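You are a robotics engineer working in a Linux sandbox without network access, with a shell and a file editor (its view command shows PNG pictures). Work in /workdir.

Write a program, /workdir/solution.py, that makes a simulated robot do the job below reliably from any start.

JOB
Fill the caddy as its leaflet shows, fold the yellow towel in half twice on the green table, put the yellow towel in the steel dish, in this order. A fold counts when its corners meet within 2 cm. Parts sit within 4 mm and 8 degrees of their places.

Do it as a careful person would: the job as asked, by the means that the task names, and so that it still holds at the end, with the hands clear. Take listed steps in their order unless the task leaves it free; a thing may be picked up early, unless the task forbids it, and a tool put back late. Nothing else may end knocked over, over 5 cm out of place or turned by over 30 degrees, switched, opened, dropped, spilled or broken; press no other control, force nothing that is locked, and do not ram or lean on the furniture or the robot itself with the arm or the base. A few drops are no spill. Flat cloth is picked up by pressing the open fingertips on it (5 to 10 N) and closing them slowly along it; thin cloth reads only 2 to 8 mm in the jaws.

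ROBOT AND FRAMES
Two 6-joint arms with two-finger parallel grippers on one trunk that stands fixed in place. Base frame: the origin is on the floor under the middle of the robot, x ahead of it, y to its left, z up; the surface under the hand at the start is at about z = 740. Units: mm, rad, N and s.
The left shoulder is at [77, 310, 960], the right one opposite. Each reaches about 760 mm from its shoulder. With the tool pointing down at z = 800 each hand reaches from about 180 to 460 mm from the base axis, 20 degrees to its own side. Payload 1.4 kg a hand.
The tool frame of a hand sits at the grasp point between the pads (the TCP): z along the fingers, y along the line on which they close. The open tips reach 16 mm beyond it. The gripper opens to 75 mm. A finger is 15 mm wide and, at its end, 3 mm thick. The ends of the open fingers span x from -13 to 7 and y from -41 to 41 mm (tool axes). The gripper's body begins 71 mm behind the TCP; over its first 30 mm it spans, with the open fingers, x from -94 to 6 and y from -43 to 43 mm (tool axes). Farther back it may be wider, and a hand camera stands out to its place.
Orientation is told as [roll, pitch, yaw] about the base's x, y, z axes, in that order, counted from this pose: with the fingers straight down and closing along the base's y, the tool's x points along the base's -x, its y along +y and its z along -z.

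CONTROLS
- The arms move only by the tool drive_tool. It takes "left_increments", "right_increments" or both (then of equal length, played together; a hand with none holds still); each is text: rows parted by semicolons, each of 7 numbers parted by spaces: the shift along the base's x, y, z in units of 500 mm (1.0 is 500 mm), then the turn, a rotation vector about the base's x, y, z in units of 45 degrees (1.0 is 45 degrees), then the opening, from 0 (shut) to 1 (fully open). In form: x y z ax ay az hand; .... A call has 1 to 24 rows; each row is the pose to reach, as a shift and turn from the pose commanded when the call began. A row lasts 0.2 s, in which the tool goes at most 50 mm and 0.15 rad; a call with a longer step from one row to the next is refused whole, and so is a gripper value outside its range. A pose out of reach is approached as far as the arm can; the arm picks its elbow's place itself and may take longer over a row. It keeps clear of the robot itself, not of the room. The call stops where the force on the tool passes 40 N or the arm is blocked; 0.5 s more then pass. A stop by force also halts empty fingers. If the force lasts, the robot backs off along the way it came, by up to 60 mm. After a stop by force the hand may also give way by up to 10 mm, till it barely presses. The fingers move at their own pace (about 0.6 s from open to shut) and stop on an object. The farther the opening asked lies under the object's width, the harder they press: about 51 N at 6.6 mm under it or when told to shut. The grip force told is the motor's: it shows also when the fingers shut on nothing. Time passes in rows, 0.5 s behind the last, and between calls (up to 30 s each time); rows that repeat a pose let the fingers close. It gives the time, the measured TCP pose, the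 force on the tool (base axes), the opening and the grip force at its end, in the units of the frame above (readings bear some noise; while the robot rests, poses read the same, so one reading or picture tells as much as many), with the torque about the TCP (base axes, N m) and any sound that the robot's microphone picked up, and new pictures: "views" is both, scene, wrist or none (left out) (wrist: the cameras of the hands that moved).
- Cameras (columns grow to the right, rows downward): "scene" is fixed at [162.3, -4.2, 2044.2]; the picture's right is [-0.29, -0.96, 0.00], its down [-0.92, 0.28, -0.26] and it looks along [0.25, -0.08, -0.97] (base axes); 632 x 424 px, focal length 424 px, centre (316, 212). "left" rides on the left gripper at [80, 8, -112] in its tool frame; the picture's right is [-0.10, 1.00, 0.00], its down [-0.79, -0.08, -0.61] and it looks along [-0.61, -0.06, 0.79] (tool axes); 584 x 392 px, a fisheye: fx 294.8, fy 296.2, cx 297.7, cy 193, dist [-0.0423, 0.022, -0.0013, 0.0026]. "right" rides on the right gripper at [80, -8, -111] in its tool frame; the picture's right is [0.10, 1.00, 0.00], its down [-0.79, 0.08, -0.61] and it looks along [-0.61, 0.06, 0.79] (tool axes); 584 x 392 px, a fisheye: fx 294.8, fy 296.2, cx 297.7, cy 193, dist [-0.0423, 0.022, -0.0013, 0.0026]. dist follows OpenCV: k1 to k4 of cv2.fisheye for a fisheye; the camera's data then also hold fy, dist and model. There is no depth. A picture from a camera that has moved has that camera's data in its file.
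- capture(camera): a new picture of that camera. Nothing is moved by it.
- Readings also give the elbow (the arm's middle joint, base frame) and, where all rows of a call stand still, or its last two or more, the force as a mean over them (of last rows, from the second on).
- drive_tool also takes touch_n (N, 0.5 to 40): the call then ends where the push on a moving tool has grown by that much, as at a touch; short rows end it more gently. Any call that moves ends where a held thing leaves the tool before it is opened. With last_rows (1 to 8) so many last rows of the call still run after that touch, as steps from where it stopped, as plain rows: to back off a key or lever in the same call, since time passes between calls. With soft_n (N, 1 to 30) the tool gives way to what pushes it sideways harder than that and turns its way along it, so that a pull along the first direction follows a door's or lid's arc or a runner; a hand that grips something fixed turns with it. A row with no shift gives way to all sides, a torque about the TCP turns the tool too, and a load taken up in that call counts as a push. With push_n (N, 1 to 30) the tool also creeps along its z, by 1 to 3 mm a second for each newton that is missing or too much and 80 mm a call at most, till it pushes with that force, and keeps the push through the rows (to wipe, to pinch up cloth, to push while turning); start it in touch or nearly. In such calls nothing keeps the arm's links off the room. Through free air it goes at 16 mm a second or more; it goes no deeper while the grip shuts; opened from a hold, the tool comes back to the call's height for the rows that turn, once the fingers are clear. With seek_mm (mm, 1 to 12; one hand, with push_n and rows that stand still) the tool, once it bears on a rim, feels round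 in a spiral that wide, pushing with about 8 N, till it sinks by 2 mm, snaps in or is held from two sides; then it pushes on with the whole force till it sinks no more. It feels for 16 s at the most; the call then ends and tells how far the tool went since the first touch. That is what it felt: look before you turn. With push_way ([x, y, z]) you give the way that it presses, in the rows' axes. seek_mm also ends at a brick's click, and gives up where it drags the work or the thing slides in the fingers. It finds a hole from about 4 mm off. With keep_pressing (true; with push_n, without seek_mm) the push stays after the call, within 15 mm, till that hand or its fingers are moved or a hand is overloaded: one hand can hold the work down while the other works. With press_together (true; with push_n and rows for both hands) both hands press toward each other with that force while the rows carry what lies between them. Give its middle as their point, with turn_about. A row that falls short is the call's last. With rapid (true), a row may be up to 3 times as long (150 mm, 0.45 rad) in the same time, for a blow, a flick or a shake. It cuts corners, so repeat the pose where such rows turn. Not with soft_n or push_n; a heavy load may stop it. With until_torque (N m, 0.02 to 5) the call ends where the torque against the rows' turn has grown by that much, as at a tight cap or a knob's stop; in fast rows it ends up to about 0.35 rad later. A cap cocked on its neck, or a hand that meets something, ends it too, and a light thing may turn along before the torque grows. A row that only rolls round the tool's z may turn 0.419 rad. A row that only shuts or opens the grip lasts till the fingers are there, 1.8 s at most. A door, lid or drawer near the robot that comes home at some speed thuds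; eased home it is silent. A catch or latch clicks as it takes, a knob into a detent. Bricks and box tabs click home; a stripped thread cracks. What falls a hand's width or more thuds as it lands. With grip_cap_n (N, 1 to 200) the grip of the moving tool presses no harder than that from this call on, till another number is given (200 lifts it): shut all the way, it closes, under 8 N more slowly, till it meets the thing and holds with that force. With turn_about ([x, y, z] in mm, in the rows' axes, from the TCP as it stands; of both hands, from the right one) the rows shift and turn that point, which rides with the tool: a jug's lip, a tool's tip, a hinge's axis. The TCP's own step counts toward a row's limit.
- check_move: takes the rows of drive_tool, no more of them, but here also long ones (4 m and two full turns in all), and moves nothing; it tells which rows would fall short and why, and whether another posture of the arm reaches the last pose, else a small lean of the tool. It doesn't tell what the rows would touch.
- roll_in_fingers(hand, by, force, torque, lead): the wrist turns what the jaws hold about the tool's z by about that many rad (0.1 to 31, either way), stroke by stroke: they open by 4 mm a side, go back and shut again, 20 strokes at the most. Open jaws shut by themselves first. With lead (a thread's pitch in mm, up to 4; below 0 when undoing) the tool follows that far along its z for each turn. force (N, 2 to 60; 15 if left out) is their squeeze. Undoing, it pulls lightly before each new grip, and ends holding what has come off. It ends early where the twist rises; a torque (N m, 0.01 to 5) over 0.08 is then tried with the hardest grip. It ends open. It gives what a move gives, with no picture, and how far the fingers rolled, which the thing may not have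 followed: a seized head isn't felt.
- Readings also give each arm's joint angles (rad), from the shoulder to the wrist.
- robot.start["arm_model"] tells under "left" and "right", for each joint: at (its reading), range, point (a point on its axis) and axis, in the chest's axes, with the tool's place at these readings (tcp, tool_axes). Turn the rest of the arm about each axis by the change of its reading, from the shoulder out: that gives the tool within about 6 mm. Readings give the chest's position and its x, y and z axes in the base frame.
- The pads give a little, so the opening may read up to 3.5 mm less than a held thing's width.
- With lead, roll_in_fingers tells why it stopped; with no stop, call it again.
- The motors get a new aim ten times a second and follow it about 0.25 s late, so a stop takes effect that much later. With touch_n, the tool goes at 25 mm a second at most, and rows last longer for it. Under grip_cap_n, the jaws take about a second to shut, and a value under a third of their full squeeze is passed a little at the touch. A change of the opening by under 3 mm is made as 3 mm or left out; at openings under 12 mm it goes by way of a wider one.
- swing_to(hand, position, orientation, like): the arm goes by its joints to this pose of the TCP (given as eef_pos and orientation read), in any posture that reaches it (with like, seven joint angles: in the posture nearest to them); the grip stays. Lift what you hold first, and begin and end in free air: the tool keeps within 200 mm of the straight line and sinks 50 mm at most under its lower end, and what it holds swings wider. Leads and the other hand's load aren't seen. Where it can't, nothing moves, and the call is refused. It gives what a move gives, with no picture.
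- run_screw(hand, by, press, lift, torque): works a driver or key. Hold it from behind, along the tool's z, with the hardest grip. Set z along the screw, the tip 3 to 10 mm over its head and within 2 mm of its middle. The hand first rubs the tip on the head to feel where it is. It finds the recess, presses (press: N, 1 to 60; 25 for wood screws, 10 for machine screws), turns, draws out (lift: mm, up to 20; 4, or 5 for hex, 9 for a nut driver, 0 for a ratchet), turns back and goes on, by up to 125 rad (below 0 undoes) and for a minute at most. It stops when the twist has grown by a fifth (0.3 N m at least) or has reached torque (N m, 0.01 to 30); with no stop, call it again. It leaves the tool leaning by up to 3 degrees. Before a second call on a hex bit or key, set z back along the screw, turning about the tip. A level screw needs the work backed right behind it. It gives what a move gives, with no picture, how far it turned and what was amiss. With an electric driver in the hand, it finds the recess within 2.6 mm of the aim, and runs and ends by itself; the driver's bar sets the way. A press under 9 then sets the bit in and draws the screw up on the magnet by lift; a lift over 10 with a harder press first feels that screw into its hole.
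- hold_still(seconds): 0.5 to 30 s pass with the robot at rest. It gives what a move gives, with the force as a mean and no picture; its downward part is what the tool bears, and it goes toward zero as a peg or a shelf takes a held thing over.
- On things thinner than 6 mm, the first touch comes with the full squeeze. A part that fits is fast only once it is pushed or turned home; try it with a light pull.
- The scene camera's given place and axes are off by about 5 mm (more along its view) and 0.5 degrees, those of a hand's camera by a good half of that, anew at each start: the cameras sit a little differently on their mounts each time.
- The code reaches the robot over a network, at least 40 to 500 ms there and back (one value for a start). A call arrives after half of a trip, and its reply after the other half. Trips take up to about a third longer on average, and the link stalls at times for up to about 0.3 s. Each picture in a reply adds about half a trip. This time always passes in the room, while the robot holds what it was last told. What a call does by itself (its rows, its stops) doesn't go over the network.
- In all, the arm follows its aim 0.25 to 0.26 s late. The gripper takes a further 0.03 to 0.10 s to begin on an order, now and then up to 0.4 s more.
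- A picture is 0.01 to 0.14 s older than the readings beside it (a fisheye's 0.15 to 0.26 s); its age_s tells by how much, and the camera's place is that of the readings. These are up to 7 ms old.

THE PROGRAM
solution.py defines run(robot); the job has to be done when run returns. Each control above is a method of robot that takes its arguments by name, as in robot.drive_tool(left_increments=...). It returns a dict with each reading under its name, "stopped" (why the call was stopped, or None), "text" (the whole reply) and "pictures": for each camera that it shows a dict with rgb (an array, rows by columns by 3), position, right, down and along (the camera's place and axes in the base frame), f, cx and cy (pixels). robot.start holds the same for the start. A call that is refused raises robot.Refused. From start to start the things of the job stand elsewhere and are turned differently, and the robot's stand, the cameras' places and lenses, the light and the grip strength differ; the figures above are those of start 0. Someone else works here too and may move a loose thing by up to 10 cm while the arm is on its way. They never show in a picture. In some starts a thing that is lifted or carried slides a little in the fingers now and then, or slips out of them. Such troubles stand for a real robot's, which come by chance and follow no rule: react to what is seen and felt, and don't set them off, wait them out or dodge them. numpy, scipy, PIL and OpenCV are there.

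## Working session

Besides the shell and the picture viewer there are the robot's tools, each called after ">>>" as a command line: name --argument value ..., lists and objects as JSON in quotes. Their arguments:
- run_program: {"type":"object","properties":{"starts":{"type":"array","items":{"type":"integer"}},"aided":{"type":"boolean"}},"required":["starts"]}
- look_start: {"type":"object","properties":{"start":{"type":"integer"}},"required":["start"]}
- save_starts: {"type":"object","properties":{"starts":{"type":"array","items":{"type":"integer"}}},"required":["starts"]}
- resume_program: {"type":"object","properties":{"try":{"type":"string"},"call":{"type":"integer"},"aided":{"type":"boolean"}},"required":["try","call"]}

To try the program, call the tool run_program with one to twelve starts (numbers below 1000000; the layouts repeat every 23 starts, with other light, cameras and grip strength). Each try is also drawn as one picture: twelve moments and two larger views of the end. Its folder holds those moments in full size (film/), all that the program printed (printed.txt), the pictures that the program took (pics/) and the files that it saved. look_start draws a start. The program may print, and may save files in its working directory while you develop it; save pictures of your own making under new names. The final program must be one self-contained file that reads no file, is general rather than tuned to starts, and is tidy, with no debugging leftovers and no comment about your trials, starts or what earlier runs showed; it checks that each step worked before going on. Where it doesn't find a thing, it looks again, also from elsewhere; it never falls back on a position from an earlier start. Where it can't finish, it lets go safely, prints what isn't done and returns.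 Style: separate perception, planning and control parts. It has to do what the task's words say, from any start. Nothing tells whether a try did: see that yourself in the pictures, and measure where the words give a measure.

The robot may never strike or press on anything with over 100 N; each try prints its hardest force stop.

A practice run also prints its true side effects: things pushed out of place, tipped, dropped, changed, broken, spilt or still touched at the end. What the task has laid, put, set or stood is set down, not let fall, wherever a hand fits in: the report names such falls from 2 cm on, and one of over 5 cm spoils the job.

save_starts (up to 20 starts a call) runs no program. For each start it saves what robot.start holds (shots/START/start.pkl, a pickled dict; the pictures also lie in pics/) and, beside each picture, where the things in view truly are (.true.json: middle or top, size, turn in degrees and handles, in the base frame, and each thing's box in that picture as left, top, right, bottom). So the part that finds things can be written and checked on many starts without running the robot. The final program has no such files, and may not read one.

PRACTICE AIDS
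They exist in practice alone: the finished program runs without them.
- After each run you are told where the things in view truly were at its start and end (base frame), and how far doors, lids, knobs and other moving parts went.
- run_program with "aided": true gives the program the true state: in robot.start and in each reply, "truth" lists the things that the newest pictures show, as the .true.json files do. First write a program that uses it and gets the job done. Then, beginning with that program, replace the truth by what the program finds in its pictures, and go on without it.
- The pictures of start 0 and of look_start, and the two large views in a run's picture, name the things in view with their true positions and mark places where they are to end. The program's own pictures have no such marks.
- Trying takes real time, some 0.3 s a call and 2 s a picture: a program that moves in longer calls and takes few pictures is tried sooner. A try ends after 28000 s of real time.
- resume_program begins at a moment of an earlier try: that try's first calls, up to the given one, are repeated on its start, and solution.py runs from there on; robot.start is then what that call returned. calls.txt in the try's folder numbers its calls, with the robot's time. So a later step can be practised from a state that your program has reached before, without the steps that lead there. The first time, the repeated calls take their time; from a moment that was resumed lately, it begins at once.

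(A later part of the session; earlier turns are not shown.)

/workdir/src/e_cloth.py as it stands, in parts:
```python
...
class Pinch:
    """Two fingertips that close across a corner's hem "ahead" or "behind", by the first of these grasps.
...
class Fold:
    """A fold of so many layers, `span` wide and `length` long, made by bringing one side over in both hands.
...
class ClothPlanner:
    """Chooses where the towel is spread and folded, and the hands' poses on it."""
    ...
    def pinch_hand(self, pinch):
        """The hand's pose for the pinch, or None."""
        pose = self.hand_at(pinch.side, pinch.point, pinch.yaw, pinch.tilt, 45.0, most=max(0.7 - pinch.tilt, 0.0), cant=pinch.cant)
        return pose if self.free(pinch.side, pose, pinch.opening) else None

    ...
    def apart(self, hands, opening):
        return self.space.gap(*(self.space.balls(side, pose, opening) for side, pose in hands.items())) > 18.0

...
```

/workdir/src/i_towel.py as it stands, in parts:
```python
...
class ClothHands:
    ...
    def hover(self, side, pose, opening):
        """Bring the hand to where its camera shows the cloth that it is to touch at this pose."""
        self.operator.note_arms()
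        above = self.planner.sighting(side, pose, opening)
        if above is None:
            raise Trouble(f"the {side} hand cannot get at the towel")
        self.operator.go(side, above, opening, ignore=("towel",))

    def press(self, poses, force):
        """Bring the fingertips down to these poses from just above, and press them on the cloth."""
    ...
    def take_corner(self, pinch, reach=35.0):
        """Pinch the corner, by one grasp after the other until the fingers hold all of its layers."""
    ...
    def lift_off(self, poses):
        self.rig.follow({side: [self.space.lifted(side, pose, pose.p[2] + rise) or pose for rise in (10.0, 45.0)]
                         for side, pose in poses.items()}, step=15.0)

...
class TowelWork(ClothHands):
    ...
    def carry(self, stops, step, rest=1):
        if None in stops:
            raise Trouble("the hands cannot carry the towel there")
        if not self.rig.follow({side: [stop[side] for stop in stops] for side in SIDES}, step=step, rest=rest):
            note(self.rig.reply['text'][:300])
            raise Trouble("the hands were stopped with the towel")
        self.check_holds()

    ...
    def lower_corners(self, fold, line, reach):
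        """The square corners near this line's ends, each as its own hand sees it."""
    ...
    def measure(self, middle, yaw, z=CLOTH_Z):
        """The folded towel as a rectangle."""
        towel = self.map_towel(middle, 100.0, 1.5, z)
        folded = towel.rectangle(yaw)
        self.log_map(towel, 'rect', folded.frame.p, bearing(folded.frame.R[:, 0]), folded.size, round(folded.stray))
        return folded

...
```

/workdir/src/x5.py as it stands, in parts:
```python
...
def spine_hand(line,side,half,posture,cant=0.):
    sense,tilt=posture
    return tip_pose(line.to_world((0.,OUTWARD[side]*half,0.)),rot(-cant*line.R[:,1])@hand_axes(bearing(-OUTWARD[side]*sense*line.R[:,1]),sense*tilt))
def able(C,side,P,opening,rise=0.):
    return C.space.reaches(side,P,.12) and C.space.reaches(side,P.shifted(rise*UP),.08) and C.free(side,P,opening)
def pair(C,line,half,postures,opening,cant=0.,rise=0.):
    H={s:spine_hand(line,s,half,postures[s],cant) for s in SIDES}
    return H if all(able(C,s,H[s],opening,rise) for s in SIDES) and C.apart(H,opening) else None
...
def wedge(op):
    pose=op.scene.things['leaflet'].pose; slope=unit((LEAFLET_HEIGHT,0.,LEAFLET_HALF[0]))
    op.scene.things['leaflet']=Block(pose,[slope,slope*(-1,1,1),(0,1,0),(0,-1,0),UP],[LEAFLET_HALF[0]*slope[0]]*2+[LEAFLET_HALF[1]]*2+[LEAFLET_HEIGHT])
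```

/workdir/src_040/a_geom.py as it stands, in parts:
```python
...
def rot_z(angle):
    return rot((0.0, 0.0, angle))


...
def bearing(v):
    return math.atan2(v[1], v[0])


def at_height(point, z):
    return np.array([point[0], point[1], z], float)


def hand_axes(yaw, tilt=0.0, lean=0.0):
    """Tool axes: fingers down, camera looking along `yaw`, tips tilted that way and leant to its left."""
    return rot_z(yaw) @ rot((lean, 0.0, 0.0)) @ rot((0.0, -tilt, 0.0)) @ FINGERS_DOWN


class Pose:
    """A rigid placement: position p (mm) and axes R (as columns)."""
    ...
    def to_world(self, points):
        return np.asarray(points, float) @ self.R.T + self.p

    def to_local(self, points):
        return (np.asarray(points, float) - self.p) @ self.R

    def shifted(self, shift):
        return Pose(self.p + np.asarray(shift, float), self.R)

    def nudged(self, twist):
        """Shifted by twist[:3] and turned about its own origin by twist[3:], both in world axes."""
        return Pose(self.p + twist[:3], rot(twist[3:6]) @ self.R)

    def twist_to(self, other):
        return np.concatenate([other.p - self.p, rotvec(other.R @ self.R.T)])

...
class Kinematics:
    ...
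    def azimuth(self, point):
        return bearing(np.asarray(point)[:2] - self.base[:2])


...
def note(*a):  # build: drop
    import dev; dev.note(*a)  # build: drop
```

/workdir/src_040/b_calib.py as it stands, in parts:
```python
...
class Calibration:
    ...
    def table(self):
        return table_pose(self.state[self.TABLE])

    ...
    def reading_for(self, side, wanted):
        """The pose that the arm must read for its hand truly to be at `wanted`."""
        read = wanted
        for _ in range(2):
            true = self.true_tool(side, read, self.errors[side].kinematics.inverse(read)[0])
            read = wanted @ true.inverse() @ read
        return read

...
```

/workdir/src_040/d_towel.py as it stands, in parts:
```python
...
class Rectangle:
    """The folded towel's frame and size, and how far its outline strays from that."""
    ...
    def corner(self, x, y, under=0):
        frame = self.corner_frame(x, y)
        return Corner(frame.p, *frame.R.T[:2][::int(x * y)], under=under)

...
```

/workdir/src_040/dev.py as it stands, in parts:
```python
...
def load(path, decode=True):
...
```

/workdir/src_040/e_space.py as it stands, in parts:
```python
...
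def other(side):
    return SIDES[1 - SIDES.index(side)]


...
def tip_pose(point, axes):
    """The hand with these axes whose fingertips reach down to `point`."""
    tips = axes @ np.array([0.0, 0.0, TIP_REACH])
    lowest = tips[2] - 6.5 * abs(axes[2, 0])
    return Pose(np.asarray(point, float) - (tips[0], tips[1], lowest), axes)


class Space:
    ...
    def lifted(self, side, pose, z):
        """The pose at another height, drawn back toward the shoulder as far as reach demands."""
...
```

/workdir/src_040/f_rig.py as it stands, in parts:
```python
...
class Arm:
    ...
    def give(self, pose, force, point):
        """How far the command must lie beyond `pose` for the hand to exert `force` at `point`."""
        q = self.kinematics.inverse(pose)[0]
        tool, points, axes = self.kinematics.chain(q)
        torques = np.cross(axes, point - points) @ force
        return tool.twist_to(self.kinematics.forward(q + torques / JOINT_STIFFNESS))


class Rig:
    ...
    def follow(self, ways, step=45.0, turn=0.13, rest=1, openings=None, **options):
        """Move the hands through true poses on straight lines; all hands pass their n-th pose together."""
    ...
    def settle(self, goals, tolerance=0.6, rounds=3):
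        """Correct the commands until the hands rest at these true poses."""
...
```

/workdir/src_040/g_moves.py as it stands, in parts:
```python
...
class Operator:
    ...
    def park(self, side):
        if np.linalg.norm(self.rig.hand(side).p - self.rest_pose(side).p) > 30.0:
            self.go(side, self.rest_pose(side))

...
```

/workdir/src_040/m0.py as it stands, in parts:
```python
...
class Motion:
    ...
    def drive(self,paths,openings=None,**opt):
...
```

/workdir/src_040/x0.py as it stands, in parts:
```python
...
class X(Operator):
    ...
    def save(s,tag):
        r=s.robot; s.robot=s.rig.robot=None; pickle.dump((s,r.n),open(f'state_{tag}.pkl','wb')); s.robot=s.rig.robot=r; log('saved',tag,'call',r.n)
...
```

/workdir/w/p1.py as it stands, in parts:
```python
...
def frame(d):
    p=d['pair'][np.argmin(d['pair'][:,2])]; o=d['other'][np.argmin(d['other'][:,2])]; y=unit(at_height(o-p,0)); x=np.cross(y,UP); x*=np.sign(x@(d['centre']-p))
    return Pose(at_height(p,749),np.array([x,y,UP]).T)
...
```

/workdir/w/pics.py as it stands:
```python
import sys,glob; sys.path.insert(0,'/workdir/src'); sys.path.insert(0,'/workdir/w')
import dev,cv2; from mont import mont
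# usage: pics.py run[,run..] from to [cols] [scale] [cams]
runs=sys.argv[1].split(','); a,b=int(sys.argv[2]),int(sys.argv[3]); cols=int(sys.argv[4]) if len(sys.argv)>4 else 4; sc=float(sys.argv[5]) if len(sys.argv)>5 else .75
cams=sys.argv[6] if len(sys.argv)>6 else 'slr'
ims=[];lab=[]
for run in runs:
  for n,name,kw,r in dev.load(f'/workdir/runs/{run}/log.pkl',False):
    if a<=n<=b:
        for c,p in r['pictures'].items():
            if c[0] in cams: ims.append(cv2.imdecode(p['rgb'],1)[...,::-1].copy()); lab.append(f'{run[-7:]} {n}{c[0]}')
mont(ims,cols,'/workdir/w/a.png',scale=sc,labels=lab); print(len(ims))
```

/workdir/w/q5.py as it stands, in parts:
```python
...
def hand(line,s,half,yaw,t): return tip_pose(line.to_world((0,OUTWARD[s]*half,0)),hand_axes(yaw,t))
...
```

View /workdir/w/a.png

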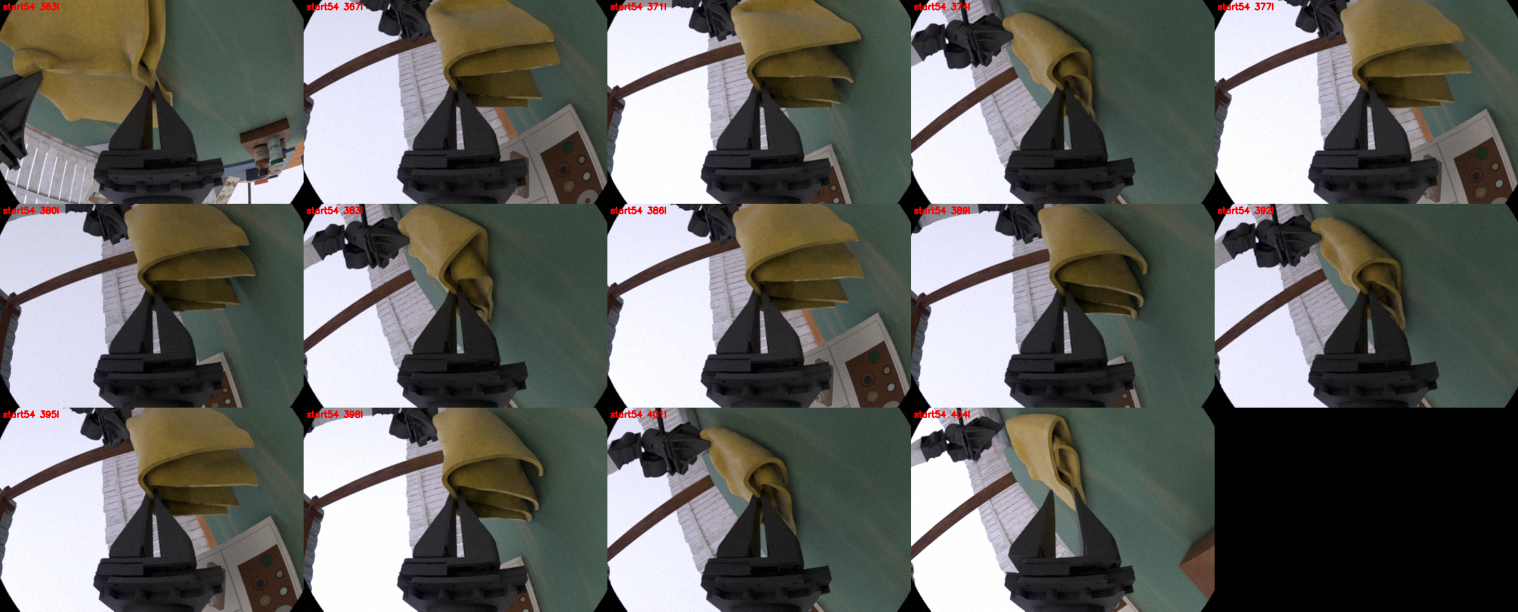

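```bash
cd /workdir
sed -n '/side tug/,/463/p' runs/043_start54/dbg.txt | cut -c1-190; python w/pics.py 043_start54 425 464 5 0.52 left,right 2>&1 | tail -2
```

```text
385 side tug left [10.7 14.1 19.7]
389 sight left (array([-0.8, -2. ,  6. ]), 1.0)
395 pinch left 48.0 11.0 tilt 26.75 width 3.8
401 pressed pairs [327,-15,743][1,6,12] [482,-247,743][-5,5,9]  tips
405 opened pairs [324,-19,743][1,6,13] [482,-247,743][-4,6,9]  tips
409 sight left (array([10.8,  2.3, -0. ]), 0.6)
415 pinch left 52.0 12.0 tilt 26.59 width 7.2
419 sight right (array([27.5, 33.9,  0.3]), 1.1)
424 pinch right 48.0 11.0 tilt 46.12 width 7.0
427 both pairs [338,-7,760][8,-1,8] [477,-228,743][-3,6,9]  tips [454.  60. 756.] [373.  -4. 761.]
427 swing [408.4  29.  743. ] [288.4 -51.  743. ] -0.39
431 swung pairs [500,-219,743][-6,4,9] [249,-138,770][7,1,15]  tips [311.   1. 768.] [ 270. -112.  776.]
435 lower left (array([550.2, -28.2, 748.6]), 1.9, array([-6.1, -7.9, -0. ]))
436 lower right (array([ 490.8, -226.6,  743. ]), 4.7, array([-9. ,  4.4, -0. ]))
439 lower left None
440 lower right (array([ 494.3, -227.4,  743. ]), 2.6, array([-7.9,  6.1, -0. ]))
440 near four 3201[500,-219,743] [-6,4,9] [-55,-19,67] [-42,-21,73] max 58  tips [508. -85. 801.] [ 467. -197.  807.]
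443 lower left (array([550.6, -26.4, 748.3]), 2.1, array([-6.9, -7.3, -0. ]))
444 lower right (array([ 494.1, -227.8,  743. ]), 2.7, array([-7.3,  6.9, -0. ]))
444 before four 3201[500,-219,743] [-6,5,9] [-57,-13,52] [-45,-13,62] max 59  tips [492. -69. 796.] [ 464. -186.  797.]
451 pressed four 3210[501,-219,743] [-6,5,4] [-24,-8,38] [-32,-4,41] max 32  tips
455 opened four 3201[496,-218,742] [-5,4,4] [-21,-22,15] [23,-8,49] max 46  tips
459 left four 1320[540,-249,743] [-50,14,0] [-56,18,5] [-43,-11,14] max 59  tips
463 rect four 1320[540,-249,743] [-50,14,0] [-56,18,5] [-43,-11,14] max 59 [ 489.  -127.2  743. ] -0.39 [175.9 203.9] 12
17
```

View /workdir/w/a.png

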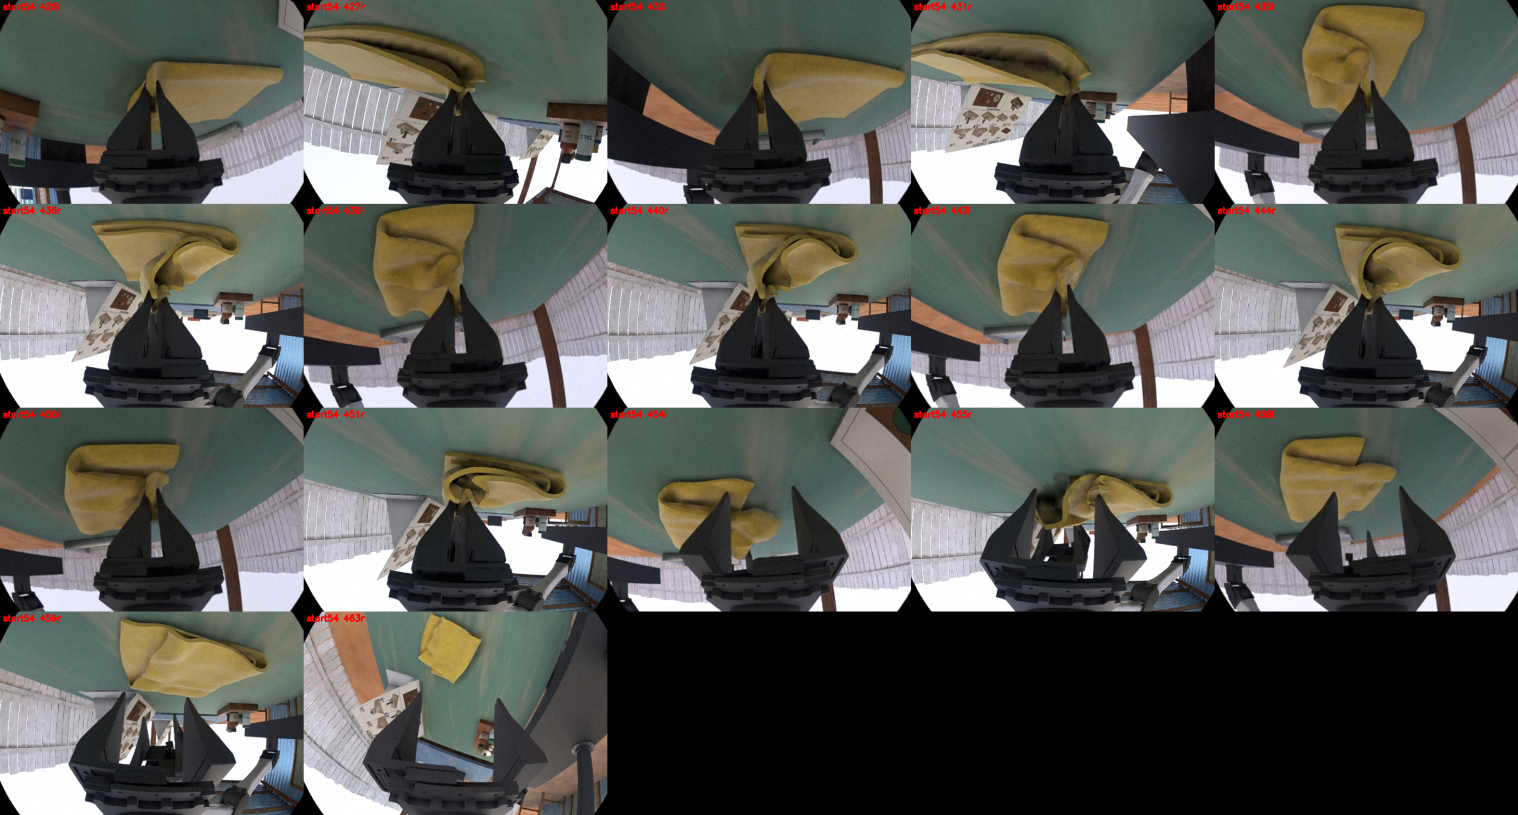

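```bash
cd /workdir; cat > src/x8.py <<'E'
"""dev-only: quarter turn on the table, then a page turn toward the robot"""
from x6 import *
def tips(T): return {s:T.rig.hand(s).to_world(19*UP) for s in SIDES}
def twist(T,F,goal,force=4.,side='right'):
    op,rig=T.operator,T.rig; op.park(other(side)); turn=F.frame.twist_to(goal)[5]; az=T.space.kinematics[side].azimuth(F.frame.p)
    way=[tip_pose(at_height(F.frame.p+k*(goal.p-F.frame.p),TABLE_Z+8),hand_axes(az+(k-.5)*turn)) for k in np.linspace(0,1,15)]
    T.hover(side,way[0],75.); T.press({side:way[0]},force); arm=rig.arms[side]
    rig.drive({side:[rig.calibration.reading_for(side,p).nudged(arm.give(p,-force*UP,p.to_world(FINGER_TIP*UP))) for p in way+way[-1:]]})
    note('twisted',way[-1].twist_to(rig.hand(side))*[1,1,1,57,57,57]); T.log('twisted'); T.lift_off({side:rig.hand(side)})
    F=T.measure(goal.p,bearing(goal.R[:,0])); T.yaw=bearing(F.frame.R[:,0]); note('==',T.st()); return F
def far_pinch(side,G,tilt): return Pinch(side,G.corner(1,OUTWARD[side]),INWARD_HEM[other(side)],BY_EDGE[2],1.,tilt,0.,CLOTH_Z+(LAYER if side=='left' else 3.))
ARC=[(232,75,0.),(175,130,.05),(115,122,.45),(68,85,.8)]
def page(T,F,stub=20.,last=(20.,.9)):
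    op,rig,C=T.operator,T.rig,T.planner
    G=Rectangle(F.frame@Pose((0,0,0),rot_z(-math.pi/2)),F.size[::-1]); T.yaw=bearing(G.frame.R[:,0]); tilt={}
    for s in SIDES:
        T.take_corner(far_pinch(s,G,.4)); tilt[s]=math.asin(abs(rig.hand(s).R[2,0]))
    T.log('both'); note('tilts',tilt)
    line=Pose(at_height(G.frame.to_world((-G.size[0]/2,0,0)),TABLE_Z),G.frame.R); ys={s:line.to_local(p)[1] for s,p in tips(T).items()}; note('tips',*[line.to_local(p) for p in tips(T).values()],G.size)
    def hands(x,h,c,line=line):
        for k in np.arange(c,c-.41,-.1):
            H={s:spine_hand(line.shifted(x*line.R[:,0]+h*UP),s,abs(ys[s]),(1,tilt[s]),k) for s in SIDES}
            if all(able(C,s,H[s],20.) for s in SIDES) and C.apart(H,10.): return H
        for k in np.arange(c,c+.61,.1):
            H={s:spine_hand(line.shifted(x*line.R[:,0]+h*UP),s,abs(ys[s]),(1,tilt[s]),k) for s in SIDES}
            if all(able(C,s,H[s],20.) for s in SIDES) and C.apart(H,10.): return H
    way=[hands(*a) for a in ARC]; note('cants',[H and round(math.asin(H['left'].R[2,1]),2) for H in way])
    T.carry(way[:2],16.); T.log('top'); T.carry(way[2:],16.); T.log('near')
    T.lower_corners(Fold(2,G.size[1],TOWEL_WIDTH,1.,20.,(0,0),(0,0),()),line.shifted(3*UP),50.); note('expected',*[G.corner(-1,OUTWARD[s]).point for s in SIDES])
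    end=hands(stub,*last); T.carry([hands(stub+20,45,last[1]),end],14.); rig.settle(end,1.5,1); T.log('laid'); cant=last[1]
    T.holds={}; up=math.cos(cant)*line.R[:,0]+math.sin(cant)*UP; ws=[12,18,24,30,36,40,40,40]; bs=[0,0,0,3,10,22,38,55]
    rig.drive({s:[rig.arms[s].aim.shifted(max(w-22,0)/2*up-b*line.R[:,0]+.25*b*UP) for w,b in zip(ws,bs)] for s in SIDES},{s:ws for s in SIDES}); T.log('out')
    rig.follow({s:[T.space.lifted(s,rig.hand(s),rig.hand(s).p[2]+70)] for s in SIDES},step=25)
    F=T.measure(line.to_world((70,0,0)),T.yaw); T.yaw=bearing(F.frame.R[:,0]); print('f2',rig.robot.n,T.st()); note('==',T.st()); save(op,'f2',F); return F
E
cat > w/q8.py <<'E'
import sys; sys.path.insert(0,'/workdir/src')
from x8 import *
import pickle
op,n,truth,F,*_=pickle.load(open('/workdir/runs/022_start54/state_f1b.pkl','rb')); wedge(op); C=ClothPlanner(op.space)
print(op.calibration.table.p)
for x,y,b in itertools.product((380,410,440),(-50,-90),(-.2,0.,.2)):
    G=Rectangle(Pose((x,y,743),rot_z(b)),F.size[::-1]); H={s:C.pinch_hand(far_pinch(s,G,.4)) for s in SIDES}
    if None in H.values(): print(x,y,b,'no',[s for s in H if H[s] is None]); continue
    t={s:math.asin(abs(H[s].R[2,0])) for s in SIDES}; line=Pose(at_height(G.frame.to_world((-G.size[0]/2,0,0)),TABLE_Z),G.frame.R)
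    def cs(xx,h):
        ok=[round(float(c),1) for c in np.arange(-.3,1.11,.1) if pair(C,line.shifted(xx*line.R[:,0]+h*UP),76,{s:(1,t[s]) for s in SIDES},20.,c)]; return (ok[0],ok[-1]) if ok else None
    print(x,y,b,[round(v,2) for v in t.values()],C.apart(H,48),[cs(a[0],a[1]) for a in ARC+[(20,20)]])
E
cd /tmp/rp; python /workdir/w/q8.py
```

```text
[ 503.7 -104.6  740. ]
380 -50 -0.2 no ['left']
380 -50 0.0 [0.54, 0.4] True [(-0.2, 1.1), (-0.3, 1.1), (-0.3, 0.9), (-0.3, 0.6), None]
380 -50 0.2 no ['right']
380 -90 -0.2 no ['left']
380 -90 0.0 [0.69, 0.4] True [(-0.2, 1.1), (-0.3, 1.1), (-0.3, 0.7), (-0.3, 0.5), None]
380 -90 0.2 no ['right']
410 -50 -0.2 no ['left']
410 -50 0.0 no ['left']
410 -50 0.2 no ['right']
410 -90 -0.2 no ['left']
410 -90 0.0 no ['left']
410 -90 0.2 no ['right']
440 -50 -0.2 no ['left']
440 -50 0.0 no ['left', 'right']
440 -50 0.2 no ['right']
440 -90 -0.2 no ['left']
440 -90 0.0 no ['left', 'right']
440 -90 0.2 no ['right']
```

```bash
cd /workdir; ls; wc -l src/*.py; cat solution.py
```

```text
pics
runs
shots
solution.py
src
src_019
src_022
src_031
src_040
start0
w
   218 src/a_geom.py
   502 src/b_calib.py
   359 src/c_things.py
   143 src/d_scene.py
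   259 src/d_towel.py
    36 src/dev.py
   433 src/e_cloth.py
   172 src/e_space.py
   179 src/e_transfer.py
   154 src/f_rig.py
   112 src/g_moves.py
   341 src/h_caddy.py
   397 src/i_towel.py
    46 src/m0.py
   101 src/x0.py
    51 src/x1.py
    63 src/x2.py
     7 src/x3.py
    46 src/x4.py
    63 src/x5.py
    33 src/x6.py
    56 src/x7.py
    34 src/x8.py
  3805 total
import sys; sys.path.insert(0,'/workdir/src')
from x7 import *
def run(robot):
    op,F,_=resume(robot,'/workdir/runs/022_start54/state_f1b.pkl'); T=Dev(op); wedge(op)
    guard(T,lambda:tent(T,F))
```

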